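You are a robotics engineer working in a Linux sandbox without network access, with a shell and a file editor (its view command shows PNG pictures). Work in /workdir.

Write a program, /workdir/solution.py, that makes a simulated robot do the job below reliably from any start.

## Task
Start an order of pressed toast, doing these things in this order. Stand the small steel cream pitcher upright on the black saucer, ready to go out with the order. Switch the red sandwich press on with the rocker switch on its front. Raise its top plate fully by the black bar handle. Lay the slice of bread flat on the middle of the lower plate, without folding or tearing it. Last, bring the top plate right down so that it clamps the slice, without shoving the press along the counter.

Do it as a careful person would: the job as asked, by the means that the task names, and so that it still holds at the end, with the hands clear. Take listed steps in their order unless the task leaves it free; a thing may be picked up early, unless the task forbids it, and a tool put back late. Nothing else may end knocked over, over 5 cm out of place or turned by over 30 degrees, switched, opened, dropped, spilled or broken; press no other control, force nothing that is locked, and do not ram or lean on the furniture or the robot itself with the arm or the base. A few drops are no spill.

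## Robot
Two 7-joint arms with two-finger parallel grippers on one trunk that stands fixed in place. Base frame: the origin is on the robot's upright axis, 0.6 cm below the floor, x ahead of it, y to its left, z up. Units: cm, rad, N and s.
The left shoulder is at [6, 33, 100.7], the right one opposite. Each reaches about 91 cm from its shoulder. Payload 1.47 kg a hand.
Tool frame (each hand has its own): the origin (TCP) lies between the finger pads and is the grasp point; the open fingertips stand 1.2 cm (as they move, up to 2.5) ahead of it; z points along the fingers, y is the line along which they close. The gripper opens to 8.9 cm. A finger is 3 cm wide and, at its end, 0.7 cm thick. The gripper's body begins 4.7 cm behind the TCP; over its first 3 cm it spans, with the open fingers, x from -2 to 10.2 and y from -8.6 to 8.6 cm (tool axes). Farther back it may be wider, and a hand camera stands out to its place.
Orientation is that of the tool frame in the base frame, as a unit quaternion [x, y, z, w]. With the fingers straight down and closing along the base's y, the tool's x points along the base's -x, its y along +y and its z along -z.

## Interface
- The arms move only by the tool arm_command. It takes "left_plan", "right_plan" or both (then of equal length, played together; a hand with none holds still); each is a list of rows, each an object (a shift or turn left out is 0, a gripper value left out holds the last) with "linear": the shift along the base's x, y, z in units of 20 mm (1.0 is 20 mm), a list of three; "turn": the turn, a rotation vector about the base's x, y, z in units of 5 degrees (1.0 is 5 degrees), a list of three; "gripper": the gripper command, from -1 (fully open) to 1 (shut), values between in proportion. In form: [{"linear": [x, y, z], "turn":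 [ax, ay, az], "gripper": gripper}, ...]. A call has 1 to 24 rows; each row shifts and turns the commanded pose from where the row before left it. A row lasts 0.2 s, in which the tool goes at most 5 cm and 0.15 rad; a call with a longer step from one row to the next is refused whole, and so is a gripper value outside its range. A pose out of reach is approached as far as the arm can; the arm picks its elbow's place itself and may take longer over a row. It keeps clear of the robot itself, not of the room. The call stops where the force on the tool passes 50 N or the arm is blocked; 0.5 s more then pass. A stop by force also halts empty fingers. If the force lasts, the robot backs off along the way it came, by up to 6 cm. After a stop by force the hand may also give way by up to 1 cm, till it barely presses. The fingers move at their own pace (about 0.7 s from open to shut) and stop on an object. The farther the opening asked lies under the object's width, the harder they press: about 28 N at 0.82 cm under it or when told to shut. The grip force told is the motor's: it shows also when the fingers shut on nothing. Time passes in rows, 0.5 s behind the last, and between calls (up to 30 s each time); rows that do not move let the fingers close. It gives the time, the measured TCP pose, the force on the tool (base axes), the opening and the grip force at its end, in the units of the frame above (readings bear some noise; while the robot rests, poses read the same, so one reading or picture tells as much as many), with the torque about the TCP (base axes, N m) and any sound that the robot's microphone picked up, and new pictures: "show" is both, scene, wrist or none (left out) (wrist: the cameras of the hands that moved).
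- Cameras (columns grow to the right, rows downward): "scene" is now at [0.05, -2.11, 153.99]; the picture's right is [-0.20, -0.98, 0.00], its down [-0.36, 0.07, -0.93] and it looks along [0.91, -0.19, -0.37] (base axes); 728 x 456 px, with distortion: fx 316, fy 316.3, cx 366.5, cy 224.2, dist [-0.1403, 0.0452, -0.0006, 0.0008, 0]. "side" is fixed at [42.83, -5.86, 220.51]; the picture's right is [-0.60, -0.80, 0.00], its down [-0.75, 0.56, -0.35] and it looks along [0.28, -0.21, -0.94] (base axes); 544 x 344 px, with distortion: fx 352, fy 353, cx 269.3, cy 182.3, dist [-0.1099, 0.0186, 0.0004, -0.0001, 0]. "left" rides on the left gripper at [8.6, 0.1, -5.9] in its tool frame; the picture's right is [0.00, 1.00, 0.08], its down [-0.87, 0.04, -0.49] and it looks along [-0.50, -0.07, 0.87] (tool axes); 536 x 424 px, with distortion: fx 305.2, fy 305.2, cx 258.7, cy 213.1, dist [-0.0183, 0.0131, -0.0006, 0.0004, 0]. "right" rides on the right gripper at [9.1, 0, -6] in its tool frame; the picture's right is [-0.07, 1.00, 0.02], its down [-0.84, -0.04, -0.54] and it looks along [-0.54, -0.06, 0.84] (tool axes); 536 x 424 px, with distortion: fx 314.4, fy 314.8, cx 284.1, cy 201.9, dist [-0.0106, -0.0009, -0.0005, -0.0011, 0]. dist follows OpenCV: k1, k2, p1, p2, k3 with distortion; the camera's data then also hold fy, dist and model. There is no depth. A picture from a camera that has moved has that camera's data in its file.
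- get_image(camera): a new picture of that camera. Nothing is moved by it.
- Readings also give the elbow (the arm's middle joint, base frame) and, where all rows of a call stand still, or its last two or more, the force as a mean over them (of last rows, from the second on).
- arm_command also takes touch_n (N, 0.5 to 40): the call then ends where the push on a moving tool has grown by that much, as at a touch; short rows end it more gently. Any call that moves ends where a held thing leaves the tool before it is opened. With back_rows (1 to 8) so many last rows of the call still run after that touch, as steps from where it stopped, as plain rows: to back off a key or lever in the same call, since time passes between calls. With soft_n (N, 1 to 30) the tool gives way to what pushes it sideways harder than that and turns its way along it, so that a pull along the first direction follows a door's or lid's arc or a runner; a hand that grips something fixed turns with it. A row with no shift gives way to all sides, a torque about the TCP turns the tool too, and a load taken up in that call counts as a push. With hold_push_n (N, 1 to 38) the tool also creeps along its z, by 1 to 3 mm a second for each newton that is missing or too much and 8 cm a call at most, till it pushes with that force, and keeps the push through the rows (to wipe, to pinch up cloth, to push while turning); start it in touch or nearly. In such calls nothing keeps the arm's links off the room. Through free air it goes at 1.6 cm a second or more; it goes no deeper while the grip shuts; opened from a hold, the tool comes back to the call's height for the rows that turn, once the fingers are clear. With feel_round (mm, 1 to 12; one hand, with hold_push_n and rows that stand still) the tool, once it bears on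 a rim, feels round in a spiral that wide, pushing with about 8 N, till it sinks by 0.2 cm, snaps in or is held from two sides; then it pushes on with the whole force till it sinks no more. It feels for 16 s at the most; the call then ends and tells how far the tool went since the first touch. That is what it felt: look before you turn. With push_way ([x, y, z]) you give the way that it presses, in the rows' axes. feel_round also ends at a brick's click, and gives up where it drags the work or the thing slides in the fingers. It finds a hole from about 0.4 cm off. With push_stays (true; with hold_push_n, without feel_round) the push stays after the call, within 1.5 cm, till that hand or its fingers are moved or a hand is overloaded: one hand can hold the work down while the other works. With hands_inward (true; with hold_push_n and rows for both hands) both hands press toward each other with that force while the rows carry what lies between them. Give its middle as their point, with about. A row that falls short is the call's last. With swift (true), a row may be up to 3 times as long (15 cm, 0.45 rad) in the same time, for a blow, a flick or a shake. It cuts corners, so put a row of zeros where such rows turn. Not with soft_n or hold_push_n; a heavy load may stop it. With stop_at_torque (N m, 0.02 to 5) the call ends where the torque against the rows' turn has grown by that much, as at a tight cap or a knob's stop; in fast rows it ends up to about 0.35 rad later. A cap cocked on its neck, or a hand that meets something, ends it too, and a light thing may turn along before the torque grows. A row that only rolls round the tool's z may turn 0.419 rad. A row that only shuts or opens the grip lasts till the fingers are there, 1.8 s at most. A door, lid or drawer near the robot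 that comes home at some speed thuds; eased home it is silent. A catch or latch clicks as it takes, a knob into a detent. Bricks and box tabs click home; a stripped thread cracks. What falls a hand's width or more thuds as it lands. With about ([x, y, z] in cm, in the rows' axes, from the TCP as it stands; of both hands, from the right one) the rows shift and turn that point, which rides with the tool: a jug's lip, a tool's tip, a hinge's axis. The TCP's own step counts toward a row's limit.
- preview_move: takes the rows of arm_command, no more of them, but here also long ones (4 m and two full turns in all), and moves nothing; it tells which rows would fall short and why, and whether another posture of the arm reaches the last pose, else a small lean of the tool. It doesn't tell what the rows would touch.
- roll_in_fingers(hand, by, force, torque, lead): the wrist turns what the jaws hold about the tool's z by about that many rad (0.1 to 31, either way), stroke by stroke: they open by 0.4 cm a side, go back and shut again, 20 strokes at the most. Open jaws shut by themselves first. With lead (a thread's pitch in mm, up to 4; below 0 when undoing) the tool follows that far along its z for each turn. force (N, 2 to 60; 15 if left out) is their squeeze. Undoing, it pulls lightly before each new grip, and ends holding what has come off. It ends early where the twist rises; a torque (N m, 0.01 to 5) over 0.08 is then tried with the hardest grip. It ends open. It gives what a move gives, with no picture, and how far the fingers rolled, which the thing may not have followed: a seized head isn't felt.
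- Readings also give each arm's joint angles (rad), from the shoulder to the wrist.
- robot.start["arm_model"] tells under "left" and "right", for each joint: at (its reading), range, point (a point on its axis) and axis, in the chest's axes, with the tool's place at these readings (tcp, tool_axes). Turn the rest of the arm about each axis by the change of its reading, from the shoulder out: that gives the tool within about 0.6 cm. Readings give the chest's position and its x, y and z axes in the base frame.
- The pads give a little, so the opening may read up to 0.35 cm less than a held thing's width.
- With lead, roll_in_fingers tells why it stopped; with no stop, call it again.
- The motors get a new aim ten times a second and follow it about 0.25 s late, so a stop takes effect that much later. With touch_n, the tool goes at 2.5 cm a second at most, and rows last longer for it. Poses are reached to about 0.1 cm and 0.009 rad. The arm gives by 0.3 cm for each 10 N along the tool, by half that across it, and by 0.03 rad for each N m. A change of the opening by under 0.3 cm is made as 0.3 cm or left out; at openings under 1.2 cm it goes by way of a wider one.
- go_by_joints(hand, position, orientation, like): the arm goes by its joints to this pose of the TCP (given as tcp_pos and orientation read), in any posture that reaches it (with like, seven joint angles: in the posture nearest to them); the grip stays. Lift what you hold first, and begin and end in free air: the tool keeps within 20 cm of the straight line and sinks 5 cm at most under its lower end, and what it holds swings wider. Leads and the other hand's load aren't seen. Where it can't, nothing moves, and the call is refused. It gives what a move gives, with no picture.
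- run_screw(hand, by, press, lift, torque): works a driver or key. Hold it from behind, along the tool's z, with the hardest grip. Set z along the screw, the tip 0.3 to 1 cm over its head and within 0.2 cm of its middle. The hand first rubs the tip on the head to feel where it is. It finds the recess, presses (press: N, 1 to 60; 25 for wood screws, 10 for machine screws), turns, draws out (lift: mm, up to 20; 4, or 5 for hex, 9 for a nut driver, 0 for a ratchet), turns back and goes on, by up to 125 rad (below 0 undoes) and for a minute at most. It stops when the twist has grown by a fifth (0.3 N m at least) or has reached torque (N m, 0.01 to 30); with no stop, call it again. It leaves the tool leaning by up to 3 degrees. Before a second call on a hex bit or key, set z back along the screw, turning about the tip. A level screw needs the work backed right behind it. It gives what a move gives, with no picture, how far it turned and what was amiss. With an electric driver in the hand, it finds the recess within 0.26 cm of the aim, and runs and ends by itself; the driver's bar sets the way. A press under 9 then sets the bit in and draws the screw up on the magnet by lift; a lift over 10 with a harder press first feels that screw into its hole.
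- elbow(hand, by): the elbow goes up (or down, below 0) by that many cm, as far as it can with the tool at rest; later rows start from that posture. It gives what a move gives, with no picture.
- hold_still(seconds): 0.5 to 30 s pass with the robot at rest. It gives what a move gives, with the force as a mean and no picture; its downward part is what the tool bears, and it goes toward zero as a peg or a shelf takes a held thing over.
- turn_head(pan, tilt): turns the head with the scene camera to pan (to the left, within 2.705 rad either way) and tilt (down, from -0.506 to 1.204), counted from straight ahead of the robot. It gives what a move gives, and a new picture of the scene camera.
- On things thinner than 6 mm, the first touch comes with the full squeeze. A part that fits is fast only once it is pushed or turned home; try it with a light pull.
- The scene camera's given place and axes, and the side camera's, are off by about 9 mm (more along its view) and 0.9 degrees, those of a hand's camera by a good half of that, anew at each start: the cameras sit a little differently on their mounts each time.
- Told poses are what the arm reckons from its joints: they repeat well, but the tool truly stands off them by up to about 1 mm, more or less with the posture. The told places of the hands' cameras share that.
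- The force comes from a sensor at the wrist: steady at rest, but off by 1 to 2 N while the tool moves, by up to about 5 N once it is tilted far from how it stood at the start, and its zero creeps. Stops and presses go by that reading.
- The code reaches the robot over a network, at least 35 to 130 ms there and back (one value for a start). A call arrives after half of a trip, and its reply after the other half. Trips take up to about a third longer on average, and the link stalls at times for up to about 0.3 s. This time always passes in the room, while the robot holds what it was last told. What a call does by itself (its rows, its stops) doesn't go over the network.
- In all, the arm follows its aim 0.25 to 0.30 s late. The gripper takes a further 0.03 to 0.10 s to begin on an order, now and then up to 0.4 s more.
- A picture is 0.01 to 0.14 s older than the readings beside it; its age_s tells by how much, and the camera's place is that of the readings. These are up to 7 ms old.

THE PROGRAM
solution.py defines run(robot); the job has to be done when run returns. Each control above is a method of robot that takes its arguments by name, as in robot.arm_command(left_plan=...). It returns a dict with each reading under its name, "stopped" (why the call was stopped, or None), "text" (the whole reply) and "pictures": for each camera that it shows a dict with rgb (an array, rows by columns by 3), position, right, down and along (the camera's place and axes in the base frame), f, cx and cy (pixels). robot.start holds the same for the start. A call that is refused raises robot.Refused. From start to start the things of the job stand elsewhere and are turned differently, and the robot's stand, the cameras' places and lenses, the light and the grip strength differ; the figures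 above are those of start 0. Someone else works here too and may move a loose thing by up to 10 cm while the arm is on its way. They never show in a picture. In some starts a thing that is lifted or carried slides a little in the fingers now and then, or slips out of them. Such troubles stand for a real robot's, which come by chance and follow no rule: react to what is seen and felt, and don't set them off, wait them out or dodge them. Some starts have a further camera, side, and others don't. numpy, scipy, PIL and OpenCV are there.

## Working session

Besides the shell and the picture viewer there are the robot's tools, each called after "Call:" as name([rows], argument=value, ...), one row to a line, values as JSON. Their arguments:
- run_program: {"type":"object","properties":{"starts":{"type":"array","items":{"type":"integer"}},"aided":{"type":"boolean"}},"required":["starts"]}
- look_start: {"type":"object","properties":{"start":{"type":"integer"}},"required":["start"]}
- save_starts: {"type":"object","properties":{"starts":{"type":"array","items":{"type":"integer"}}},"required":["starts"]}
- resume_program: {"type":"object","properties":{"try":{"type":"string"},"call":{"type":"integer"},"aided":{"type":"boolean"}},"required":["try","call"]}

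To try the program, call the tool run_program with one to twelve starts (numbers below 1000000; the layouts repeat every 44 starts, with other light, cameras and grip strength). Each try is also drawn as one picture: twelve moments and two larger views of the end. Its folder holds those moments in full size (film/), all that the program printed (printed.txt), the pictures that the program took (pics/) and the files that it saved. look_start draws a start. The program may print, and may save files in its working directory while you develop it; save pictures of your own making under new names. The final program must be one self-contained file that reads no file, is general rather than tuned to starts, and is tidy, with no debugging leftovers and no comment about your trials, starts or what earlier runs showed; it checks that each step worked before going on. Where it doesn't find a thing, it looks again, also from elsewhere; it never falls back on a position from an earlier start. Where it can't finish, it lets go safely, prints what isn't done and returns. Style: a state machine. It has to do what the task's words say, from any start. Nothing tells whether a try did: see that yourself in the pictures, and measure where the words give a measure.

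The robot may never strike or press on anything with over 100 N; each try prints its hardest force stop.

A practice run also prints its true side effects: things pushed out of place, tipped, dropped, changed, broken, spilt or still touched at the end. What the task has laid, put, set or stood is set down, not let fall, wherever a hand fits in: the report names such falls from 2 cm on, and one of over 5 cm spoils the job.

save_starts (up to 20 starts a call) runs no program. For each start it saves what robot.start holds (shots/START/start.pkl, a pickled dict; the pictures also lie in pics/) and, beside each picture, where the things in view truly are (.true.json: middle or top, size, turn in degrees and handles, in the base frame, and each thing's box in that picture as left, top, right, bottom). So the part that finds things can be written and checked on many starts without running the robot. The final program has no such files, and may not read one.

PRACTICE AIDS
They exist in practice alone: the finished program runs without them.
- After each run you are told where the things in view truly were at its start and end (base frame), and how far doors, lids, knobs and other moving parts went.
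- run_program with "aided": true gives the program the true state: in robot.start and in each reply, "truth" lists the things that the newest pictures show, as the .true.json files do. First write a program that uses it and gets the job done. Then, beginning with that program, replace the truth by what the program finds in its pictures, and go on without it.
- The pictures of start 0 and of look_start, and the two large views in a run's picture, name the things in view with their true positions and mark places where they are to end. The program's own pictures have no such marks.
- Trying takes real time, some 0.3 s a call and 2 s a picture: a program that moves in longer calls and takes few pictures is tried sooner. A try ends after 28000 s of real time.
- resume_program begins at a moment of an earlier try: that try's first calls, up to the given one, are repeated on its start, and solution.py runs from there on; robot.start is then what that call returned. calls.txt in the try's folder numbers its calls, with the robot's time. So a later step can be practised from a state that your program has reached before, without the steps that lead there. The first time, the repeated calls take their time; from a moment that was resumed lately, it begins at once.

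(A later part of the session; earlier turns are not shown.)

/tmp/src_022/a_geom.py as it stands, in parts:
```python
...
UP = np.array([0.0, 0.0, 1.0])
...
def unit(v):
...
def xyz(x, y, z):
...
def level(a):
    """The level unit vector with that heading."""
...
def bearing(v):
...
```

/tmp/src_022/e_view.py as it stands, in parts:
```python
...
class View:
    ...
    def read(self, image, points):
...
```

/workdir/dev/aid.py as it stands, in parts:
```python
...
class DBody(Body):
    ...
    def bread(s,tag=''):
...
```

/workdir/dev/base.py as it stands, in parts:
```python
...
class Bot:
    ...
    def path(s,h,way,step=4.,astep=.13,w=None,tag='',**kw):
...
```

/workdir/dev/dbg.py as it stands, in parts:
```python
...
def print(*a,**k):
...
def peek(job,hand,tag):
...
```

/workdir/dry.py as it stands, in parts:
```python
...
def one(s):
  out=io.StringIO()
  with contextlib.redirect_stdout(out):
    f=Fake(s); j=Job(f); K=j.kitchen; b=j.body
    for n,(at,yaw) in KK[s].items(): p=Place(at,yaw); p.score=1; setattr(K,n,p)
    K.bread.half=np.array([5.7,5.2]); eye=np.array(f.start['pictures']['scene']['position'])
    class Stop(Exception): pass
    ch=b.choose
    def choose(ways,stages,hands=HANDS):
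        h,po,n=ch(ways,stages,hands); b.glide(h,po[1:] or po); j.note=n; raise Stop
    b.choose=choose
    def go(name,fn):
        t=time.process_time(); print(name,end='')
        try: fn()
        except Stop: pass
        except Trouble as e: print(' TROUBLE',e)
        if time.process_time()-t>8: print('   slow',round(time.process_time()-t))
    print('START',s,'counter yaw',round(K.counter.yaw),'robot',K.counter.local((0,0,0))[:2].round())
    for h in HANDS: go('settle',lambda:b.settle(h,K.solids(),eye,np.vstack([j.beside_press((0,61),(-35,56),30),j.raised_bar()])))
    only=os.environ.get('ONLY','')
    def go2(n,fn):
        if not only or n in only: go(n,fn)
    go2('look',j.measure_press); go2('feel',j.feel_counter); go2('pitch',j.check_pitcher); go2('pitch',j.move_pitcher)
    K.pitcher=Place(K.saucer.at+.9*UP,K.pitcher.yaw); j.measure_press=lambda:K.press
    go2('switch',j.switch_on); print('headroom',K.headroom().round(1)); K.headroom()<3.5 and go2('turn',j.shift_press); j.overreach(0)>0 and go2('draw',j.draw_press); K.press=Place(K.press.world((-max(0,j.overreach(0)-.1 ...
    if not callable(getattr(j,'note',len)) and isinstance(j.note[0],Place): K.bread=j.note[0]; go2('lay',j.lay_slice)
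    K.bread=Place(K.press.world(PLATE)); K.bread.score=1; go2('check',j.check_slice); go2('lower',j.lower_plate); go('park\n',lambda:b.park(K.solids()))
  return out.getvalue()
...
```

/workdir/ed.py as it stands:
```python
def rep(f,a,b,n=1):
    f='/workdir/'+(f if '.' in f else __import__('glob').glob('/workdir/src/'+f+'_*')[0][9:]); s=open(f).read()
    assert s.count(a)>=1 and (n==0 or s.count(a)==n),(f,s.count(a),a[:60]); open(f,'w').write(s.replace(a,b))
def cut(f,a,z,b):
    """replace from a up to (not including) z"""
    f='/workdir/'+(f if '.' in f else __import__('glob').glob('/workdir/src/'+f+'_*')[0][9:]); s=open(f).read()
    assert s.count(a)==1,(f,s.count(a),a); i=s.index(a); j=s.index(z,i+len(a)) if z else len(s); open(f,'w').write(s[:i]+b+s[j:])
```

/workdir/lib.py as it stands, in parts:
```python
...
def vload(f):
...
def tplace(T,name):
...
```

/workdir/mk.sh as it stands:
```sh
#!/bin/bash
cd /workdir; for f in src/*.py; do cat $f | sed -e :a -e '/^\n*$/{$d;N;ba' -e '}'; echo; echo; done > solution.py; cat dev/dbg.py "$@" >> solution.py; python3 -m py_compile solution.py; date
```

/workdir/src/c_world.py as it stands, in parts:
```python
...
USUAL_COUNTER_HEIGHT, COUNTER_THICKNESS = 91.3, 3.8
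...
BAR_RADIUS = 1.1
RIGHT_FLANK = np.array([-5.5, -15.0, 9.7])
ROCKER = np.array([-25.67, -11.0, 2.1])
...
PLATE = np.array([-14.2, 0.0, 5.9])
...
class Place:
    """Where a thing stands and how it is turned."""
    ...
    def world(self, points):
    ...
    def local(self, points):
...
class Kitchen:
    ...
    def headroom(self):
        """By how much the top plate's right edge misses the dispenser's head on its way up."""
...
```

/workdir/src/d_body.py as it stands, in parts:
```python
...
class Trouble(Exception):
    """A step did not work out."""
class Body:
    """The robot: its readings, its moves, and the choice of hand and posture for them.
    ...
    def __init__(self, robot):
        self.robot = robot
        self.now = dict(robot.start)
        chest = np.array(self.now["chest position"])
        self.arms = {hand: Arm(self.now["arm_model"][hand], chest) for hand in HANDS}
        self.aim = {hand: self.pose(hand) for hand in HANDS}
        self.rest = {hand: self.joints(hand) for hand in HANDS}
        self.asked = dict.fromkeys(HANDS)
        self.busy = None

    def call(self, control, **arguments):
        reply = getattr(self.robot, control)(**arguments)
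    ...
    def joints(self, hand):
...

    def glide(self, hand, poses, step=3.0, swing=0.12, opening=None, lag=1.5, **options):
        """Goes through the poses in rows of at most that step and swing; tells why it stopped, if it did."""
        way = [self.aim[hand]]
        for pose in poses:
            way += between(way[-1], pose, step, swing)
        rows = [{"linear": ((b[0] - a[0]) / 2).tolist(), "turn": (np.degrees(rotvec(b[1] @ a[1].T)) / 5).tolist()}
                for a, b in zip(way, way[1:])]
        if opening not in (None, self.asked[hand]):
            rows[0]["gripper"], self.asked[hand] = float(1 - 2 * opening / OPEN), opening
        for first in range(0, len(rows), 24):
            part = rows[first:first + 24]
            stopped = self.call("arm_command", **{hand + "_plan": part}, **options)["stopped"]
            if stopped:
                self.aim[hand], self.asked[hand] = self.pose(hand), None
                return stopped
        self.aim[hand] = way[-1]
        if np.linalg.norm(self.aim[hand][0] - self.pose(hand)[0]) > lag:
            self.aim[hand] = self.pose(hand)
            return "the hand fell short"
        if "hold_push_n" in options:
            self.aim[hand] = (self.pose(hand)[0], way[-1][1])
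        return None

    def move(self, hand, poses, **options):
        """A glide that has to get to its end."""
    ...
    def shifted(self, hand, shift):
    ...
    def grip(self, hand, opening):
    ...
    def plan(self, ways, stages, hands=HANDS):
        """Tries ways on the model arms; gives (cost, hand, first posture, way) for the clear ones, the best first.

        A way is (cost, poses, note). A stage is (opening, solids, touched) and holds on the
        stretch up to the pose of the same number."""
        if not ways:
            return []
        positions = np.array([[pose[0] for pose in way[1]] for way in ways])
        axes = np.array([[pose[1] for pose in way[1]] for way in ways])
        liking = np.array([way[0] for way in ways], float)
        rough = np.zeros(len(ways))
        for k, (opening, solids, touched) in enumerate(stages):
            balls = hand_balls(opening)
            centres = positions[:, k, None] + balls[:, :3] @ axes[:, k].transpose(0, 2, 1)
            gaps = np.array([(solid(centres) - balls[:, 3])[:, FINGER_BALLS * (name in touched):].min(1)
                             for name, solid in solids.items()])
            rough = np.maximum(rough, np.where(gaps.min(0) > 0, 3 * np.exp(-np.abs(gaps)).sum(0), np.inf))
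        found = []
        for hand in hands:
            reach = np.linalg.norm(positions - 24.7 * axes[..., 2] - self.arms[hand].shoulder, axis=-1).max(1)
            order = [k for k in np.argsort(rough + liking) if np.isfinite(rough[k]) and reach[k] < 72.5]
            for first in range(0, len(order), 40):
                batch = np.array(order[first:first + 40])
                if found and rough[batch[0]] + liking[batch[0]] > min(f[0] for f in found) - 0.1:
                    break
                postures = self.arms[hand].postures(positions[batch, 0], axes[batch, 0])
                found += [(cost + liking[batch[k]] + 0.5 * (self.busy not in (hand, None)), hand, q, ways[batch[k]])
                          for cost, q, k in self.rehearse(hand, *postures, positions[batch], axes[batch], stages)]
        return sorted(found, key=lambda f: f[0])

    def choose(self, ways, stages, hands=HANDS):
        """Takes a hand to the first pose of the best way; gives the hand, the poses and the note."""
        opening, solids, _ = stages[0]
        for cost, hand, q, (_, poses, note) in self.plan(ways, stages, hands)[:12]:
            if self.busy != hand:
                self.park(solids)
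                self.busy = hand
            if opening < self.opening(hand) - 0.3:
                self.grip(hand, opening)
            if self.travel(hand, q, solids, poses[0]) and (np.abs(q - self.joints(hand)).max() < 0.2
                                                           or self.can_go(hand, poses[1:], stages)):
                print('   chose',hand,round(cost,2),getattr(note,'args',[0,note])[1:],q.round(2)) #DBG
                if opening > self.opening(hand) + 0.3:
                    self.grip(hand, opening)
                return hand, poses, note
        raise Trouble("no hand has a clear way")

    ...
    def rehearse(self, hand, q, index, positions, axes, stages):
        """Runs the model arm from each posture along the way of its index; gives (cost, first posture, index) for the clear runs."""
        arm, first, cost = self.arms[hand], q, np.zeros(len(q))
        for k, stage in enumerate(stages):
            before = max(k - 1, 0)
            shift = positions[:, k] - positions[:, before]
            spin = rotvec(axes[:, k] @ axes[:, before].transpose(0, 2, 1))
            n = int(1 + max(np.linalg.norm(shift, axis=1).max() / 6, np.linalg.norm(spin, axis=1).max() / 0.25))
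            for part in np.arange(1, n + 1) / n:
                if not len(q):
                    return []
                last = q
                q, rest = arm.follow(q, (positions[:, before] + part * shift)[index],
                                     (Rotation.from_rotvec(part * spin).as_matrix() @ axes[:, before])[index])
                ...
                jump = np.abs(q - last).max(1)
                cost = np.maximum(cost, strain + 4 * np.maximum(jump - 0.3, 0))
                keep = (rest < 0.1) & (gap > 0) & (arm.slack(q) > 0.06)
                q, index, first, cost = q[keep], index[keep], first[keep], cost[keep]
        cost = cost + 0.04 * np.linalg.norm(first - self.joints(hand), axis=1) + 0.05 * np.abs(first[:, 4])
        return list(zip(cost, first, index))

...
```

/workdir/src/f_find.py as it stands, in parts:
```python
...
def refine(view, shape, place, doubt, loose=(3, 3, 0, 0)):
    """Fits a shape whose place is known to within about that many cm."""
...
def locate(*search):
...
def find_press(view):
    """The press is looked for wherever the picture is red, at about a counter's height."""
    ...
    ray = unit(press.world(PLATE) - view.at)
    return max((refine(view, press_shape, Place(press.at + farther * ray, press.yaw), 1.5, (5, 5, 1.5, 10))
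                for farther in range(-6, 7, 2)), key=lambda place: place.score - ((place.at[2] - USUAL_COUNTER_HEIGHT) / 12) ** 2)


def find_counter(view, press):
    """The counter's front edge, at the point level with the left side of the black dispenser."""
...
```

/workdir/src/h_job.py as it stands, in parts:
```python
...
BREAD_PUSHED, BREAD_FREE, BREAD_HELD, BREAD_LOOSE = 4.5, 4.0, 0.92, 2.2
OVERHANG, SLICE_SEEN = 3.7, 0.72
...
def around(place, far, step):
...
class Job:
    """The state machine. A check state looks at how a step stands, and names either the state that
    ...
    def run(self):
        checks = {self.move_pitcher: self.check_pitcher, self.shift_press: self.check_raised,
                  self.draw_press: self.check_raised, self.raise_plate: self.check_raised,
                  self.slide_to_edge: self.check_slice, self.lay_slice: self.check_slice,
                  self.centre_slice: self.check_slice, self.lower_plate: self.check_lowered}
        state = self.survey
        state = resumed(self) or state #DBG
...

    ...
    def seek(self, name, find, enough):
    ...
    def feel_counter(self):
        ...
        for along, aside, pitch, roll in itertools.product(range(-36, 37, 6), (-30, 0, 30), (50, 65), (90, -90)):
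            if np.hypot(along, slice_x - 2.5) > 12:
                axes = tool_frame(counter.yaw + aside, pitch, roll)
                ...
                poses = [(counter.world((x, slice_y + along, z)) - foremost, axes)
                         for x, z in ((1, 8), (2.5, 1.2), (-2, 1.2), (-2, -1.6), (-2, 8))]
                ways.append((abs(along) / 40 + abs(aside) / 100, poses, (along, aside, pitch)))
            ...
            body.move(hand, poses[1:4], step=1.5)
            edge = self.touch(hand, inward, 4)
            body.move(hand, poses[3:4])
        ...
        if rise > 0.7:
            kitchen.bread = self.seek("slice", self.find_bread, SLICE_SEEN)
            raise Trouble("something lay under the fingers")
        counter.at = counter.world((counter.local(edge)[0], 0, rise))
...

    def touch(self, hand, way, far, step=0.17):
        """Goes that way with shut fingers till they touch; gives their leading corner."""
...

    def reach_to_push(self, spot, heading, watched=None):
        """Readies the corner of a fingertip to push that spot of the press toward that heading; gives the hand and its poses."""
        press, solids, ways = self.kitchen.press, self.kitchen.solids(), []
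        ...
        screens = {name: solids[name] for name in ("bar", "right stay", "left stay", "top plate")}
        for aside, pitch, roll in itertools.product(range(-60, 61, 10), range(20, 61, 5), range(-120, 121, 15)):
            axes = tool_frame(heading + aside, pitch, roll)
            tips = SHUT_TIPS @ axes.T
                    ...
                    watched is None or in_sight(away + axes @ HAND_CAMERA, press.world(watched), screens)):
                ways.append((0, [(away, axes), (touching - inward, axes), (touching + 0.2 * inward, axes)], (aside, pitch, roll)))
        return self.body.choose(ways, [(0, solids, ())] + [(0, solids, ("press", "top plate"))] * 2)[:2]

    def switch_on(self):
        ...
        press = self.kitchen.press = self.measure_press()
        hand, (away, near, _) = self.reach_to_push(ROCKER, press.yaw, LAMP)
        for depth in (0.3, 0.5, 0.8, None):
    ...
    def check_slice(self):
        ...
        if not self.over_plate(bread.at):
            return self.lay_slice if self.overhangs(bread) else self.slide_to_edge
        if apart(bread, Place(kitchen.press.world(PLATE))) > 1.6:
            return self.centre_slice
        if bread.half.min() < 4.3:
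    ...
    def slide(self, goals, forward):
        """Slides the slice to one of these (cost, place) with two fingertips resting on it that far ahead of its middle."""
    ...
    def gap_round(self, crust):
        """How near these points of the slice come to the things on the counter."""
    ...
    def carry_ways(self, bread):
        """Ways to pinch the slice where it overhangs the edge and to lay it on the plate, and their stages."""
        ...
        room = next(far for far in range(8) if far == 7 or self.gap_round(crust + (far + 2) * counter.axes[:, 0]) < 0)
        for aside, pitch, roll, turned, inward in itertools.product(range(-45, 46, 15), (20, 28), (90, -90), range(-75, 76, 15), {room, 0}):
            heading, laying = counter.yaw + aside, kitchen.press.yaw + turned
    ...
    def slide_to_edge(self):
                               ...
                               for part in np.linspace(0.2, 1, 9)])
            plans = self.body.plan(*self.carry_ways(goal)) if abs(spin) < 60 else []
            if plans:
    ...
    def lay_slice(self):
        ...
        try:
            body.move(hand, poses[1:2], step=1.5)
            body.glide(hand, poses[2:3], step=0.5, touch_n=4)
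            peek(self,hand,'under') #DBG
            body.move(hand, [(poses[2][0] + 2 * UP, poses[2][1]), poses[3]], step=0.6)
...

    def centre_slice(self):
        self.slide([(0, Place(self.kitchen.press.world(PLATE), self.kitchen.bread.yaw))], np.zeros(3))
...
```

```bash
cd /workdir && grep -v "fingers" runs/035_start44/log.txt | tr -s ' ' | cut -c1-900
```

```text
== lay_slice call 113 t 209.2 real 345
 q [ 0.26 0. 0.14 1.81 -0.1 1.08 0.4 ] model [ 0.26 0. 0.14 1.82 -0.11 1.08 0.4 ] 
 q [ 0.26 0. 0.14 1.81 -0.1 1.08 0.4 ] model [ 0.26 0. 0.14 1.81 -0.1 1.08 0.4 ] 
 q [-0.02 -0.31 0.57 2.41 -1.11 0.54 0.11] model [-0.02 -0.31 0.57 2.41 -1.11 0.54 0.11] 
 chose right 0.35 [(-15, 20, -90, -30, 7)] [-0.01 -0.31 0.57 2.41 -1.12 0.54 0.11]
 PREVIEW 0.17375826835632324 {'stopped': None, 'text': 'every row is in reach', 'every row is in reach': '', 'pictures': {}}
 PREVIEW {'stopped': None, 'text': 'every row is in reach', 'every row is in reach': '', 'pictures': {}}
 limits [[-3.05 -2.02 -3.05 -0.05 -3.05 -1.66 -3.05]
 [ 3.05 2.06 3.05 3.16 3.05 3.11 3.05]]
 found slice <[ 59.25 -13.41 92.01] -2.0> 0.90 [6.02 5.14] err [-0.05 0.09 0.03] -5.6
 q [-0.08 -0.04 0.83 2.52 -1.83 0.91 0.91] model [-0.12 -0.04 0.86 2.52 -1.83 0.91 0.92] 
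 q [-0.12 0.07 0.77 2.43 -1.94 0.91 0.89] model [-0.13 0.07 0.78 2.43 -1.95 0.91 0.9 ] 
 q [-0.14 -0.03 0.76 2.41 -1.87 0.81 0.81] model [-0.14 -0.03 0.76 2.41 -1.87 0.81 0.82] 
 q [-0.12 0.01 0.77 2.43 -1.9 0.86 0.85] model [-0.13 0. 0.77 2.43 -1.9 0.85 0.85] 
 q [-0.12 0.01 0.77 2.43 -1.9 0.86 0.85] model [-0.12 0. 0.77 2.43 -1.9 0.85 0.85] 
 q [-0.12 0.01 0.77 2.43 -1.9 0.86 0.85] model [-0.12 0. 0.77 2.43 -1.9 0.85 0.85] 
 shut w 0.73 g 4.2 F [-0.6 -0.3 -0.6] (array([0.28, 0.08, 5.62]), array([ 2.87, 47.41, 1.39]))
 q [-0.2 0.13 0.69 2.13 -1.49 0.61 0.29] model [-0.21 0.13 0.69 2.14 -1.49 0.61 0.3 ] 
 stopped: stopped in row 10 (right hand): the held thing left the tool; the commanded pose is now the measured one [array([-0.3, -0.3, -0.3])]
 lost w 1.01 g 0.1 F [-0.3 -0.3 -0.3] (array([ 0.19, -2.05, 6.08]), array([12.44, 46.61, 7.19]))
 q [-0.31 0.32 0.81 1.68 -0.77 0.87 -0.53] model [-0.27 0.3 0.76 1.68 -0.75 0.86 -0.54] taken
 q [-0.31 0.32 0.81 1.66 -0.76 0.88 -0.55] model [-0.31 0.32 0.81 1.66 -0.76 0.88 -0.55] 
 q [-0.31 0.24 0.83 1.75 -0.73 0.87 -0.51] model [-0.32 0.24 0.84 1.75 -0.72 0.87 -0.51] 
 q [-0.3 0.14 0.87 1.62 -0.59 1.04 -0.61] model [-0.31 0.15 0.88 1.62 -0.59 1.04 -0.61] 
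```

```bash
cd /workdir && cat >> dev/x4.py <<'EOF'
_cw=Job.carry_ways
def cw(s,b):
    w,st=_cw(s,b); return [x for x in w if x[2]==(0,20,-90,0,7)],st
Job.carry_ways=cw
_pl=Body.plan
Body.plan=lambda s,*a:[p for p in _pl(s,*a) if p[2][0]>1.2 or len(p[3][1])<10]
EOF
./mk.sh dev/x4.py
```

```text
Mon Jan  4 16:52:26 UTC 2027
```

Call:
resume_program(try="034_start44", call=113, aided=true)

```text
start 44: the program ran to its end; ended at 237 s after 22 calls; force stops 0; side effects: bread on the floor; bread was dropped, not set down; slice of bread was let fall 95 cm into its place; picture: runs/036_start44/film.png
truly, at the start (base frame, cm): cream pitcher middle [82.3, -12.5, 96.5], turned 81.0 degrees; saucer middle [68.0, 5.8, 93.1], turned -33.0 degrees; sandwich press switch middle [62.8, -49.0, 94.8], turned to -7.0 degrees (shut -7.0, open 7.0); sandwich press plate middle [74.3, -38.0, 101.3], turned to -0.0 degrees (shut 0.0, open 100.0); slice of bread middle [68.5, -13.2, 92.7]; batter cup middle [68.0, 24.6, 97.5], turned -96.0 degrees
truly, at the end (base frame, cm): cream pitcher middle [68.6, 7.8, 97.4], turned 78.0 degrees; saucer middle [68.0, 5.8, 93.1], turned -33.0 degrees; sandwich press plate middle [91.9, -38.1, 112.6], turned to 100.0 degrees (shut 0.0, open 100.0); slice of bread middle [62.0, -11.4, 102.8]; second sandwich press plate top [73.9, -38.0, 97.9], turned -90.0 degrees; soup kettle heat dial middle [80.8, 1.6, 97.2], turned to 210.0 degrees (shut 210.0, open 0.0); sandwich press middle [75.6, -38.0, 95.4], turned -90.0 degrees; soup drawer middle [74.0, -15.5, 76.7], slid to 0.0 (shut 0.0, open 34.0); soup kettle middle [98.2, 3.5, 107.0], turned -84.0 degrees; soup kettle lid middle [98.2, 3.5, 124.5], turned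 -84.0 degrees; batter cup middle [68.0, 24.6, 97.5], turned -96.0 degrees
truly, parts that move: sandwich press switch turns from -7 (shut) to 7 (open) degrees: -7 at the start, -7 to 7 on the way, 7 at the end; sandwich press plate turns from 0 (shut) to 100 (open) degrees: -0 at the start, -0 to 100 on the way, 100 at the end; soup kettle heat dial turns from 210 (shut) to 0 (open) degrees: 210 at the start, 210 to 210 on the way, 210 at the end; soup drawer slides from 0 (shut) to 340 (open) mm: 0 at the start, 0 to 0 on the way, 0 at the end
lay_slice: the hand fell short
```

```bash
cd /workdir && grep -v "fingers" runs/036_start44/log.txt | tr -s ' ' | cut -c1-1200
```

```text
== lay_slice call 113 t 209.2 real 0
 q [ 0.26 0. 0.14 1.81 -0.1 1.08 0.4 ] model [ 0.26 0. 0.14 1.82 -0.1 1.08 0.4 ] 
 q [ 0.26 0. 0.14 1.81 -0.1 1.08 0.4 ] model [ 0.26 0. 0.14 1.81 -0.1 1.08 0.4 ] 
 q [ 1.48 -0.58 -0.9 2.49 -1.67 0.75 0.07] model [ 1.48 -0.58 -0.9 2.49 -1.67 0.75 0.07] 
 chose right 0.35 [(0, 20, -90, 0, 7)] [ 1.55 -0.63 -0.94 2.49 -1.69 0.81 0.05]
 PREVIEW 0.6438546180725098 {'stopped': None, 'text': 'every row is in reach', 'every row is in reach': '', 'pictures': {}}
 PREVIEW {'stopped': None, 'text': 'every row is in reach', 'every row is in reach': '', 'pictures': {}}
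 limits [[-3.05 -2.02 -3.05 -0.05 -3.05 -1.66 -3.05]
 [ 3.05 2.06 3.05 3.16 3.05 3.11 3.05]]
 found slice <[ 59.21 -13.32 92.01] 2.0> 0.94 [5.95 5.22] err [-0.09 0.18 0.03] -1.6
 q [ 1.62 -0.32 -1.06 2.67 -2.34 0.88 0.88] model [ 1.61 -0.31 -1.06 2.66 -2.33 0.87 0.88] 
 q [ 1.7 -0.06 -1.21 2.49 -2.41 0.69 1.06] model [ 1.73 -0.06 -1.25 2.49 -2.4 0.68 1.06] 
 q [ 1.65 -0.24 -1.16 2.49 -2.33 0.72 0.83] model [ 1.65 -0.24 -1.16 2.49 -2.32 0.72 0.83] 
 q [ 1.67 -0.2 -1.18 2.51 -2.35 0.73 0.9 ] model [ 1.67 -0.2 -1.18 2.51 -2.35 0.73 0.9 ] 
 q [ 1.67 -0.2 -1.18 2.51 -2.35 0.73 0.9 ] model [ 1.67 -0.2 -1.17 2.51 -2.35 0.73 0.9 ] 
 q [ 1.67 -0.2 -1.18 2.51 -2.35 0.73 0.9 ] model [ 1.67 -0.2 -1.17 2.51 -2.35 0.73 0.9 ] 
 shut w 0.73 g 3.9 F [-1.6 -0.5 -0.2] (array([0.24, 0.01, 5.42]), array([ 3.08, 47.6 , 1.39]))
 stopped: stopped in row 7 (right hand): the held thing left the tool; the commanded pose is now the measured one [array([-1.2, -0.8, -0.4])]
 lost w 1.2 g 0.5 F [-1.2 -0.8 -0.4] (array([ 0.25, -0.31, 5.39]), array([ 7.78, 47.5 , 2.09]))
 q [ 1.59 0.23 -1.33 2.15 -2.09 0.08 0.83] model [ 1.53 0.46 -1.41 2.03 -1.92 -0.2 0.79] taken
 q [ 1.54 0.46 -1.42 2.04 -1.88 -0.2 0.74] model [ 1.53 0.46 -1.41 2.04 -1.89 -0.2 0.75] 
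 q [ 0.68 1.06 -1.47 0.65 -1.94 -1.32 1.51] model [ 0.68 1.07 -1.5 0.66 -1.91 -1.32 1.51] 
 up w 0.95 g 1.1 F [-0.4 -1. -0.3] (array([ 0.3 , -1.63, 5.27]), array([12.78, 47.6 , 6.69]))
 q [ 0.55 1.09 -1.46 0.41 -1.91 -1.38 1.63] model [ 0.71 1.07 -1.68 0.73 -1.78 -1.44 1.43] t: 232.3
left_tcp_pos: [40.34, 47.22, 125.38]
left_orientation: [0.969, 0.182, 0.168, -0.008]
left_wrist_force: [-0.5, 0.3, -0.1]
left_wrist_torque: [-0.06, -0.07, -0.03]
left_opening: 8.88
left_grip_force: 0.1
left_joint angles: [-0.258, -0.48, -0.11, 1.763, -0.005, 1.52, 0.005]
left_elbow: [-2.78, 31.3, 129.1]
right_tcp_pos: [68.33, -13.25, 104.49]
right_orientation: [0.662, 0.69, 0.21, 0.203]
r
 q [ 0.57 1.08 -1.46 0.45 -1.92 -1.37 1.61] model [ 0.63 1.08 -1.53 0.56 -1.86 -1.37 1.55] 
 q [ 0.92 0.85 -1.29 1.05 -2.25 -1.13 1.44] model [ 0.9 0.91 -1.37 0.99 -2.16 -1.19 1.43] 
 q [ 0.86 0.81 -1.34 0.81 -2.26 -1.34 1.53] model [ 0.77 0.84 -1.32 0.68 -2.24 -1.4 1.57] 
lay_slice: the hand fell short
```

```bash
cd /workdir && cat > t14.py <<'EOF'
from lib import *
import multiprocessing
def one(d):
    try:
        v=vload(sorted(glob.glob(d+'/v*align_scene*'))[-1]); h=vload(sorted(glob.glob(d+'/v*align_[lr]*'))[-1])
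    except IndexError: return None
    T=h.p['truth']
    if 'saucer' not in T: return None
    seen=find_press(v); press=locate(h,press_shape,around(seen,12,1.2),1,seen.yaw+np.arange(-24,25,6),(3,3,2,10))
    at,ax=v.at.copy(),v.axes.copy(); ray=unit(press.world(PLATE)-at); off=(seen.world(PLATE)-press.world(PLATE))@ray
    out=[]
    for k in (0,.5,1,None):
        s=Place(seen.at-k*off*ray,seen.yaw) if k is not None else press
        v.at=press.world(s.local(at)); v.axes=ax@s.axes@press.axes.T
        ts=tplace(T,'saucer'); sa=locate(v,saucer_shape,around(Place(np.r_[ts.at[:2],press.at[2]]),6,1),.8)
        c=find_counter(v,press); out+=[np.linalg.norm((sa.at-ts.at)[:2]),c.local(ts.at)[0]]
    f=sorted(glob.glob(d+'/v*check_pitcher*'))
    felt=vload(f[0]).K.counter.local(ts.at)[0] if f else np.nan
    out=np.array(out); out[1::2]-=felt
    return d[5:],round(off,1),round(seen.score,2),out
with multiprocessing.Pool(2) as p: R=[r for r in p.map(one,sorted(glob.glob('runs/029*')+glob.glob('runs/032*')+glob.glob('runs/034*')+glob.glob('runs/019*'))) if r]
for r in R: print(*r)
A=np.array([r[3] for r in R]); print(np.sqrt(np.nanmean(A**2,0)),np.nanmax(np.abs(A),0))
EOF
export OMP_NUM_THREADS=1 OPENBLAS_NUM_THREADS=1; python3 t14.py
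```

```text
019_start0 1.2 0.61 [ 1.36  0.4   1.5   0.27  1.65  0.14  2.42 -2.49]
019_start15 -0.9 0.58 [ 0.85 -0.85  0.83 -0.7   0.86 -0.55  0.54  0.21]
019_start17 -0.4 0.61 [ 0.51 -0.28  0.61 -0.23  0.74 -0.17  0.35 -0.15]
019_start5 -0.2 0.6 [ 0.06 -0.42  0.08 -0.39  0.11 -0.37  2.74 -2.36]
019_start57 2.8 0.56 [ 0.37 -0.01  1.29 -0.39  2.12 -0.78  2.45 -0.94]
019_start6 0.2 0.56 [0.57 0.3  0.54 0.27 0.51 0.24 2.51 2.  ]
019_start60 0.5 0.6 [ 0.23  0.04  0.27 -0.04  0.31 -0.11  1.57 -1.33]
019_start7 -0.0 0.61 [ 0.51  0.15  0.51  0.15  0.49  0.15  2.61 -1.05]
029_start0 1.0 0.61 [ 1.35  0.35  1.47  0.23  1.61  0.12  2.43 -2.53]
029_start16 1.1 0.6 [ 0.83 -0.49  0.8  -0.65  0.86 -0.8   1.09  0.37]
029_start2 0.8 0.64 [ 0.69  0.25  0.5   0.12  0.31 -0.02  1.14  0.78]
029_start3 -0.1 0.66 [ 0.76 -0.06  0.72 -0.04  0.65 -0.01  1.72 -0.52]
029_start4 -0.9 0.6 [ 0.32 -0.43  0.61 -0.31  0.88 -0.18  3.07  2.03]
029_start57 2.5 0.56 [ 0.68 -0.1   0.7  -0.45  1.15 -0.79  1.45 -0.89]
029_start6 0.3 0.57 [0.41 0.18 0.32 0.13 0.26 0.08 2.59 2.11]
029_start7 -0.2 0.6 [ 0.64  0.01  0.61  0.03  0.58  0.05  2.6  -1.12]
032_start10 2.2 0.66 [ 0.31  0.    0.77 -0.31  1.52 -0.62  1.1  -1.71]
032_start11 -0.6 0.61 [ 0.29  0.07  0.41  0.16  0.55  0.25  1.37 -1.29]
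032_start12 -0.5 0.54 [ 0.4  -0.44  0.24 -0.38  0.16 -0.31  1.65 -2.02]
032_start14 1.5 0.55 [ 0.5  -0.5   0.37 -0.74  0.64 -0.97  2.55  1.12]
032_start16 1.0 0.6 [ 0.87 -0.54  0.84 -0.69  0.86 -0.84  1.12  0.35]
032_start18 1.3 0.61 [ 0.84 -0.68  0.94 -0.86  1.02 -1.05  1.82 -1.7 ]
032_start5 -0.2 0.6 [ 0.01 -0.41  0.05 -0.38  0.1  -0.36  2.78 -2.43]
032_start6 0.2 0.57 [0.73 0.29 0.49 0.25 0.44 0.21 2.54 2.04]
032_start8 1.7 0.61 [ 0.33 -0.23  0.19 -0.46  0.7  -0.68  1.97 -2.31]
032_start9 1.6 0.55 [ 0.33 -0.02  0.94 -0.26  1.45 -0.51  1.46  0.59]
034_start1 -0.4 0.54 [ 0.44 -0.56  0.45 -0.5   0.49 -0.43  2.53  1.92]
034_start13 2.9 0.43 [2.72  nan 2.41  nan 2.47  nan 0.94  nan]
034_start15 -1.0 0.58 [ 0.73 -0.75  0.7  -0.6   0.77 -0.44  0.56  0.25]
034_start17 -0.4 0.61 [ 0.52 -0.53  0.65 -0.47  0.76 -0.42  0.42 -0.55]
034_start19 -0.1 0.65 [ 0.38 -0.16  0.41 -0.14  0.44 -0.13  2.28 -1.57]
034_start44 -0.8 0.59 [ 0.42  0.02  0.5   0.12  0.67  0.22  0.8  -0.9 ]
034_start47 1.5 0.65 [ 0.29 -0.22  0.43 -0.43  0.23 -0.64  1.15 -1.49]
034_start51 1.1 0.57 [ 0.34 -0.16  0.65 -0.32  0.95 -0.48  1.24  0.99]
034_start54 1.4 0.69 [ 0.56 -0.29  0.66 -0.52  0.22 -0.76  3.3   2.08]
034_start62 0.2 0.6 [ 0.47 -0.51  0.17 -0.54  0.42 -0.58  0.28 -0.59]
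[0.76 0.38 0.79 0.42 0.95 0.5  1.94 1.53] [2.72 0.85 2.41 0.86 2.47 1.05 3.3  2.53]
```

```bash
cd /workdir && cat > /tmp/e.py <<'EOF'
import sys; sys.path.insert(0,'/workdir')
from ed import *
rep('f','''    return max((refine(view, press_shape, Place(press.at + farther * ray, press.yaw), 1.5, (5, 5, 1.5, 10))
                for farther in range(-6, 7, 2)), key=lambda place: place.score - ((place.at[2] - USUAL_COUNTER_HEIGHT) / 12) ** 2)
''','''    guesses = [Place(press.world((ahead, 0, 0)) + farther * ray, press.yaw) for farther in range(-6, 7, 2) for ahead in (-2, 0, 2)]
    return max((refine(view, press_shape, guess, 1.5, (5, 5, 1.5, 10)) for guess in guesses),
               key=lambda place: place.score - ((place.at[2] - USUAL_COUNTER_HEIGHT) / 12) ** 2)
''')
rep('h','if np.hypot(along, slice_x - 2.5) > 12:','if np.hypot(along, slice_x - 3.5) > 12:')
rep('h','((1, 8), (2.5, 1.2), (-2, 1.2), (-2, -1.6), (-2, 8))','((1, 8), (3.5, 1.2), (-3, 1.2), (-3, -1.6), (-3, 8))')
rep('h','edge = self.touch(hand, inward, 4)','edge = self.touch(hand, inward, 6)')
rep('h','''            kitchen.bread = self.seek("slice", self.find_bread, SLICE_SEEN)
            raise Trouble("something lay''','''            raise Trouble("something lay''')
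rep('h','''        checks = {self.move_pitcher: self.check_pitcher, self.shift_press: self.check_raised,
                  self.draw_press: self.check_raised, self.raise_plate: self.check_raised,
                  self.slide_to_edge: self.check_slice, self.lay_slice: self.check_slice,
                  self.centre_slice: self.check_slice, self.lower_plate: self.check_lowered}
''','''        checks = {self.feel_counter: self.align, self.move_pitcher: self.check_pitcher,
                  self.shift_press: self.check_raised, self.draw_press: self.check_raised,
                  self.raise_plate: self.check_raised, self.slide_to_edge: self.check_slice,
                  self.lay_slice: self.check_slice, self.centre_slice: self.check_slice,
                  self.lower_plate: self.check_lowered}
''')
cut('h','''        try:
            body.move(hand, poses[1:2], step=1.5)
            body.glide(hand, poses[2:3], step=0.5, touch_n=4)''','''    def centre_slice''','''        self.pinch(hand, poses[:5])
        for k, step in zip(range(5, 9), (1, 1, 2, 2)):
            stopped = body.glide(hand, [poses[k]], step=step, swing=0.07 * step)
            if k==6: peek(self,hand,'up') #DBG
            if stopped or body.squeeze(hand) < 0.3:
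                self.put_slice_down(hand, poses[k - 1:4:-1] + [(poses[5][0] - 2.2 * UP, poses[5][1])])
                raise Trouble(stopped or "the slice is not between the fingers")
        self.put_slice_down(hand, poses[9:13])
        kitchen.bread.at = kitchen.press.world(PLATE)
        return self.check_slice

    def pinch(self, hand, poses):
        """Takes the overhang between the fingers, a little tighter each time till it is held."""
        body, (above, before, under, scooped, shut) = self.body, poses
        try:
            body.move(hand, [before], step=1.5)
            body.glide(hand, [under], step=0.5, touch_n=4)
            body.move(hand, [(under[0] + 2 * UP, under[1]), scooped], step=0.6)
        except Trouble:
            body.glide(hand, [before, above], step=1)
            raise
        for opening in BREAD_HELD - np.array([0, 0.12, 0.24]):
            body.glide(hand, [shut], opening=BREAD_LOOSE)
            body.grip(hand, opening)
            body.grip(hand, opening)
            peek(self,hand,'shut') #DBG
            if body.squeeze(hand) > 1.4:
                return

    def put_slice_down(self, hand, poses):
        """Goes down through these poses, opens the upper finger, and draws the lower one out from under the slice."""
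        body = self.body
        for pose in poses:
            if body.glide(hand, [pose], step=0.8):
                body.glide(hand, [pose], step=0.8, touch_n=5)
        _, closing, ahead = body.aim[hand][1].T
        back, upper = -level(bearing(ahead)), np.sign(closing[2]) * closing
        body.glide(hand, body.shifted(hand, (BREAD_LOOSE - BREAD_HELD) / 2 * upper), opening=BREAD_LOOSE)
        body.glide(hand, body.shifted(hand, 3.5 * back), step=0.6)
        body.glide(hand, body.shifted(hand, 3 * back + 8 * UP), step=2)

''')
rep('h','range(-75, 76, 15), {room, 0})','range(-75, 76, 15), {room, min(room, 3)})')
rep('d','''    def glide(self''','''    def squeeze(self, hand):
        return self.now[hand + "_grip_force"]

    def glide(self''')
# shun postures that fell short; keep further off the joint stops
rep('d','''        self.busy = None

    def call''','''        self.busy = self.chosen = None
        self.shunned = []

    def call''')
rep('d','''            self.aim[hand] = self.pose(hand)
            return "the hand fell short"''','''            self.aim[hand] = self.pose(hand)
            self.shunned += self.chosen
            return "the hand fell short"''')
rep('d','''        self.busy = self.chosen = None
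        self.shunned = []''','''        self.busy = None
        self.chosen, self.shunned = [], []''')
rep('d','''                if opening > self.opening(hand) + 0.3:''','''                self.chosen = [q]
                if opening > self.opening(hand) + 0.3:''')
rep('d','''        arm, first, cost = self.arms[hand], q, np.zeros(len(q))
''','''        arm, first, cost, slack = self.arms[hand], q, np.zeros(len(q)), np.full(len(q), np.inf)
''')
rep('d','''                keep = (rest < 0.1) & (gap > 0) & (arm.slack(q) > 0.06)
                q, index, first, cost = q[keep], index[keep], first[keep], cost[keep]
        cost = cost + 0.04 * np.linalg.norm(first - self.joints(hand), axis=1) + 0.05 * np.abs(first[:, 4])
''','''                slack = np.minimum(slack, arm.slack(q))
                keep = (rest < 0.1) & (gap > 0) & (slack > 0.06)
                q, index, first, cost, slack = q[keep], index[keep], first[keep], cost[keep], slack[keep]
        cost += 0.04 * np.linalg.norm(first - self.joints(hand), axis=1) + 0.05 * np.abs(first[:, 4]) + 2 * np.exp(-slack / 0.25)
        cost += sum(2 * np.exp(-np.linalg.norm(first - shunned, axis=1)) for shunned in self.shunned)
''')
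rep('d','''gives (cost, first posture, index) for the clear runs."""''','''gives (cost, first posture, index)
        for the clear runs. Postures like one from which the hand has fallen short cost more."""''')
EOF
python3 /tmp/e.py; export OMP_NUM_THREADS=1 OPENBLAS_NUM_THREADS=1; python3 t14.py | tail -11; ./mk.sh
```

```text
034_start1 -0.4 0.54 [ 0.45 -0.57  0.47 -0.51  0.51 -0.45  2.52  1.93]
034_start13 1.7 0.57 [0.26  nan 0.25  nan 0.71  nan 0.95  nan]
034_start15 -1.0 0.58 [ 0.73 -0.75  0.7  -0.6   0.77 -0.44  0.56  0.25]
034_start17 -0.4 0.61 [ 0.52 -0.52  0.64 -0.47  0.75 -0.42  0.41 -0.55]
034_start19 -0.1 0.65 [ 0.38 -0.16  0.41 -0.14  0.44 -0.13  2.28 -1.57]
034_start44 -0.9 0.59 [ 0.5   0.07  0.56  0.18  0.76  0.29  0.81 -0.89]
034_start47 1.5 0.65 [ 0.29 -0.22  0.43 -0.43  0.23 -0.64  1.15 -1.49]
034_start51 1.1 0.57 [ 0.34 -0.16  0.65 -0.32  0.95 -0.48  1.24  0.99]
034_start54 1.5 0.69 [ 0.59 -0.3   0.67 -0.54  0.24 -0.79  3.3   2.08]
034_start62 0.2 0.6 [ 0.47 -0.51  0.17 -0.54  0.42 -0.58  0.28 -0.59]
[0.62 0.39 0.69 0.43 0.87 0.51 1.93 1.53] [1.36 0.89 1.49 0.81 2.12 1.   3.3  2.53]
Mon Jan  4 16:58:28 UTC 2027
```

```bash
cd /workdir && cat > /tmp/e.py <<'EOF'
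import sys; sys.path.insert(0,'/workdir')
from ed import *
cut('h','''            plans = self.body.plan(*self.carry_ways(goal)) if abs(spin)''','''        return self.lay_slice

    def lay_slice''','''            if abs(spin) < 60:
                goals.append((abs(along) / 20 + abs(spin) / 60 + 2 * np.exp(-self.gap_round(crusts)), goal))
        planned = ((cost + plan[0], goal) for cost, goal in sorted(goals, key=lambda g: g[0])
                   for plan in self.body.plan(*self.carry_ways(goal))[:1])
        self.slide(list(itertools.islice(planned, 3)), 1.0 * counter.axes[:, 0])
''')
rep('d','min(f[0] for f in found) - 0.1:','min(f[0] for f in found) - 0.2:')
EOF
python3 /tmp/e.py; ./mk.sh; export OMP_NUM_THREADS=1 OPENBLAS_NUM_THREADS=1; time timeout 570 python3 dry.py > /tmp/dry.txt; python3 - <<'EOF'
import re
for blk in open('/tmp/dry.txt').read().split('START')[1:]:
    L=blk.split('\n'); print(L[0].split()[0],end=': ')
    for l in L[1:]:
        w=l.split()
        if not w or w[0] in('settle','headroom','park','look'): continue
        print(' '.join(w[:2]) if w[0]=='slow' else l if 'TROUB' in l or len(w)<3 else f'{w[0][:3]} {w[1][0]}{w[2]}',end='; ')
    print()
EOF
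```

```text
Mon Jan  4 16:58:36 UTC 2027
0: fee r1.52; pit r0.17; pit r4.33; swi r2.24; dra r2.5; rai r5.27; sli r1.83; lay r0.52; che r0.17; low r7.97; 
2: fee l1.22; pit l0.19; pit l2.26; swi l2.57; rai r4.35; sli l2.54; slow 9; lay r1.04; che r0.17; low r4.23; 
3: fee r1.35; pit r0.21; pit l3.27; swi r4.27; rai r3.7; sli l1.79; slow 9; lay r1.06; che r0.22; low r3.58; 
4: fee r1.65; pit r0.16; pit r1.98; swi r2.61; rai r5.43; sli r1.22; slow 11; lay r0.75; che r0.41; low r4.86; 
5: fee r1.36; pit r0.13; pit r3.56; swi r3.07; rai r5.24; sli r0.87; slow 12; lay r0.48; che r0.41; low r4.94; 
6: fee r1.81; pit r0.26; pit r5.56; swi r4.85; tur r2.13; rai r4.15; sli r1.19; slow 20; lay r0.5; che r0.29; low r4.04; 
7: fee l2.39; pit l0.26; pit l3.14; swi r6.62; tur nroute; no rright; no rright; no rright; rig 3[(-60,; rai r4.22; sli l1.41; slow 16; lay r0.93; che r0.19; low r4.21; 
8: fee r1.41; pit r0.16; pit r2.32; swi r3.07; rai r5.51; sli r1.6; slow 12; lay r0.7; che r0.5; low r4.49; 
9: fee r1.41; pit r0.16; pit r3.63; swi r3.67; tur r1.96; rai r6.01; sli r1.23; slow 13; lay r0.74; che r0.48; low r5.53; 
10: fee r1.46; pit r0.2; pit l5.46; swi r8.67; turn TROUBLE no hand has a clear way; rai nroute; rig 3(0,; sli l1.5; slow 9; lay r0.89; che r0.29; low r3.93; 
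11: fee r1.9; pit r0.28; pit l2.5; swi r3.95; rai r3.32; sli l1.17; slow 14; lay r0.72; che r0.22; low r3.11; 
12: fee r1.35; pit r0.19; pit r2.99; swi r2.46; rai r4.12; sli r0.9; slow 13; lay r0.41; che r0.31; low r4.04; 
13: fee l1.81; pit l0.19; pit l5.32; swi l2.4; tur r0.95; rai r3.78; sli l1.56; slow 13; lay l0.94; che l0.2; low r4.64; 
14: fee r1.53; pit r0.22; pit l4.97; swi r4.28; tur r1.13; rai r3.72; sli r1.87; slow 10; lay r0.46; che r0.18; low r3.91; 
15: fee r1.42; pit r0.27; pit r1.99; swi r3.48; rai r5.66; sli r2.58; slow 11; lay r1.03; che r0.55; low r5.61; slow 8; 
16: fee r1.18; pit r0.32; pit l9.77; swi r3.33; dra r2.54; rai r5.83; slow 9; sli l1.7; slow 12; lay r0.86; che r0.19; low r11.03; 
17: fee l2.05; pit l0.2; pit l2.36; swi r4.37; rai r3.57; sli l2.49; slow 21; lay l1.57; che l0.17; low l4.11; 
18: fee r1.36; pit r0.17; pit r2.87; swi r3.57; rai r5.64; sli r1.57; slow 11; lay r0.74; che r0.45; low r5.17; 
19: fee l2.69; pit l0.22; pit l2.02; swi r3.65; rai l5.08; sli l0.78; slow 8; lay l0.28; che l0.22; low l4.63; 
real	5m6.126s
user	9m47.657s
sys	0m0.654s
```

```bash
cd /workdir && cat > /tmp/e.py <<'EOF'
import sys; sys.path.insert(0,'/workdir')
from ed import *
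rep('h','''    def reach_to_push(self, spot, heading, watched=None):
        """Readies the corner of a fingertip to push that spot of the press toward that heading; gives the hand and its poses."""''','''    def reach_to_push(self, spots, heading, watched=None):
        """Readies the corner of a fingertip to push the press toward that heading, at the first of
        these spots if it can; gives the hand and its poses."""''')
rep('h','''        for aside, pitch, roll in itertools.product(range(-60, 61, 10), range(20, 61, 5), range(-120, 121, 15)):
''','''        for spot, aside, pitch, roll in itertools.product(spots, range(-60, 61, 10), range(15, 61, 5), range(-120, 121, 15)):
''')
rep('h','''                ways.append((0, [(away, axes), (touching - inward, axes), (touching + 0.2 * inward, axes)], (aside, pitch, roll)))
''','''                poses = [(away, axes), (touching - inward, axes), (touching + 0.2 * inward, axes)]
                ways.append((np.linalg.norm(spot - spots[0]), poses, (aside, pitch, roll)))
''')
rep('h','reach_to_push(ROCKER,','reach_to_push([ROCKER],')
rep('c','RIGHT_FLANK = np.array([-5.5, -15.0, 9.7])','RIGHT_FLANK = xyz([-5.5, -8.0, -10.5], -15.0, 9.7)')
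rep('dry.py','K.headroom()<3.5','K.headroom()<float(os.environ.get("HR",3.5))')
EOF
python3 /tmp/e.py; ./mk.sh; export OMP_NUM_THREADS=1 OPENBLAS_NUM_THREADS=1; HR=7 ONLY=turn,switch timeout 570 python3 dry.py 0 3 6 7 9 10 12 13 14 15 16 | grep -v "settle\|park" | cut -c1-60 | tr '\n' ' ' | sed 's/START/\n/g'
```

```text
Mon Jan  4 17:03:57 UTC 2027

 0 counter yaw 3 robot [-56.  64.] switch right 2.15 [(30, 15, -45)] [ 1.47 -0.82 -2.24  1.99 - headroom 6.4 turn right 0.88 [(-60, 35, 90)] [ 1.93 -1.04 -1.86  1.21 -0. 
 3 counter yaw 2 robot [-46.  40.] switch right 3.77 [(30, 20, -45)] [ 1.55 -0.74 -2.14  2.06 - headroom 5.2 turn right 2.32 [(-60, 15, 120)] [-0.4   0.49 -0.01  1.63  1 
 6 counter yaw 4 robot [-31.  25.] switch right 4.84 [(60, 30, -75)] [-0.75 -0.64  0.2   2.83   headroom -1.7 turn right 2.13 [(-60, 20, 120)] [-1.14 -0.45  0.87  2.51  1 
 7 counter yaw -5 robot [-45.  20.] switch right 6.12 [(50, 35, -75)] [-1.25 -0.5   0.75  2.52   headroom 2.9 turn   no route right [ 0.65  0.2  -0.94  2.1   1.82  1.05 -    no route right [ 0.55  0.43 -1.01  1.95  1.79  1.41 -2.64    no route right [-0.09  0.54 -0.4   1.71 -1.46 -1.15  0.23    no route right [ 0.64  0.16 -0.9   2.06  1.69  0.95  0.05    no route right [ 0.26  0.7  -0.91  1.69 -1.25 -1.39  0.3     no route right [ 0.56  0.38 -0.99  1.91  1.68  1.32 -2.57  right 3.91 [(-60, 20, -60)] [-0.09  0.54 -0.4   1.7  -1.47  
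 9 counter yaw -44 robot [-46.  31.] switch right 3.65 [(40, 20, -45)] [-0.72 -1.26 -1.39  2.61 - headroom 0.6 turn right 1.74 [(-60, 15, 120)] [-0.49 -0.1  -1.18  2.29  1 
 10 counter yaw 4 robot [-45.  38.] switch right 8.17 [(30, 35, -75)] [-0.94  0.38  0.38  1.94 - headroom 3.2 turn right 4.16 [(-60, 15, -45)] [-0.99  0.74  0.92  1.58  1 
 12 counter yaw 7 robot [-40.  48.] switch right 2.42 [(50, 20, -60)] [ 1.06 -0.73 -1.86  2.5  - headroom 5.5 turn right 0.45 [(-30, 30, -15)] [ 1.57 -1.07 -1.57  1.82 -0 
 13 counter yaw -2 robot [-51.  26.] switch left 2.0 [(40, 15, -30)] [ 1.68  1.1  -0.77  1.06 -0. headroom -1.4 turn right 0.95 [(-40, 35, 105)] [-0.01  0.1  -0.19  1.97  1 
 14 counter yaw 4 robot [-46.  39.] switch right 3.78 [(30, 20, -45)] [-1.13  0.14  0.46  2.67 - headroom 2.2 turn right 1.12 [(-40, 15, -30)] [-1.02  0.67  0.8   1.58  1 
 15 counter yaw -42 robot [-48.  39.] switch right 3.45 [(30, 20, -45)] [-0.06 -0.8  -1.89  2.33 - headroom 6.0 turn right 2.28 [(-60, 15, 120)] [ 0.21 -0.78 -1.55  2.24  0 
 16 counter yaw 6 robot [-51.  35.] switch right 2.83 [(30, 20, -45)] [-0.95  0.44  0.48  2.2  - headroom 4.7 turn right 1.95 [(-60, 15, 120)] [-0.84  0.73  0.92  1.56  1 
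```

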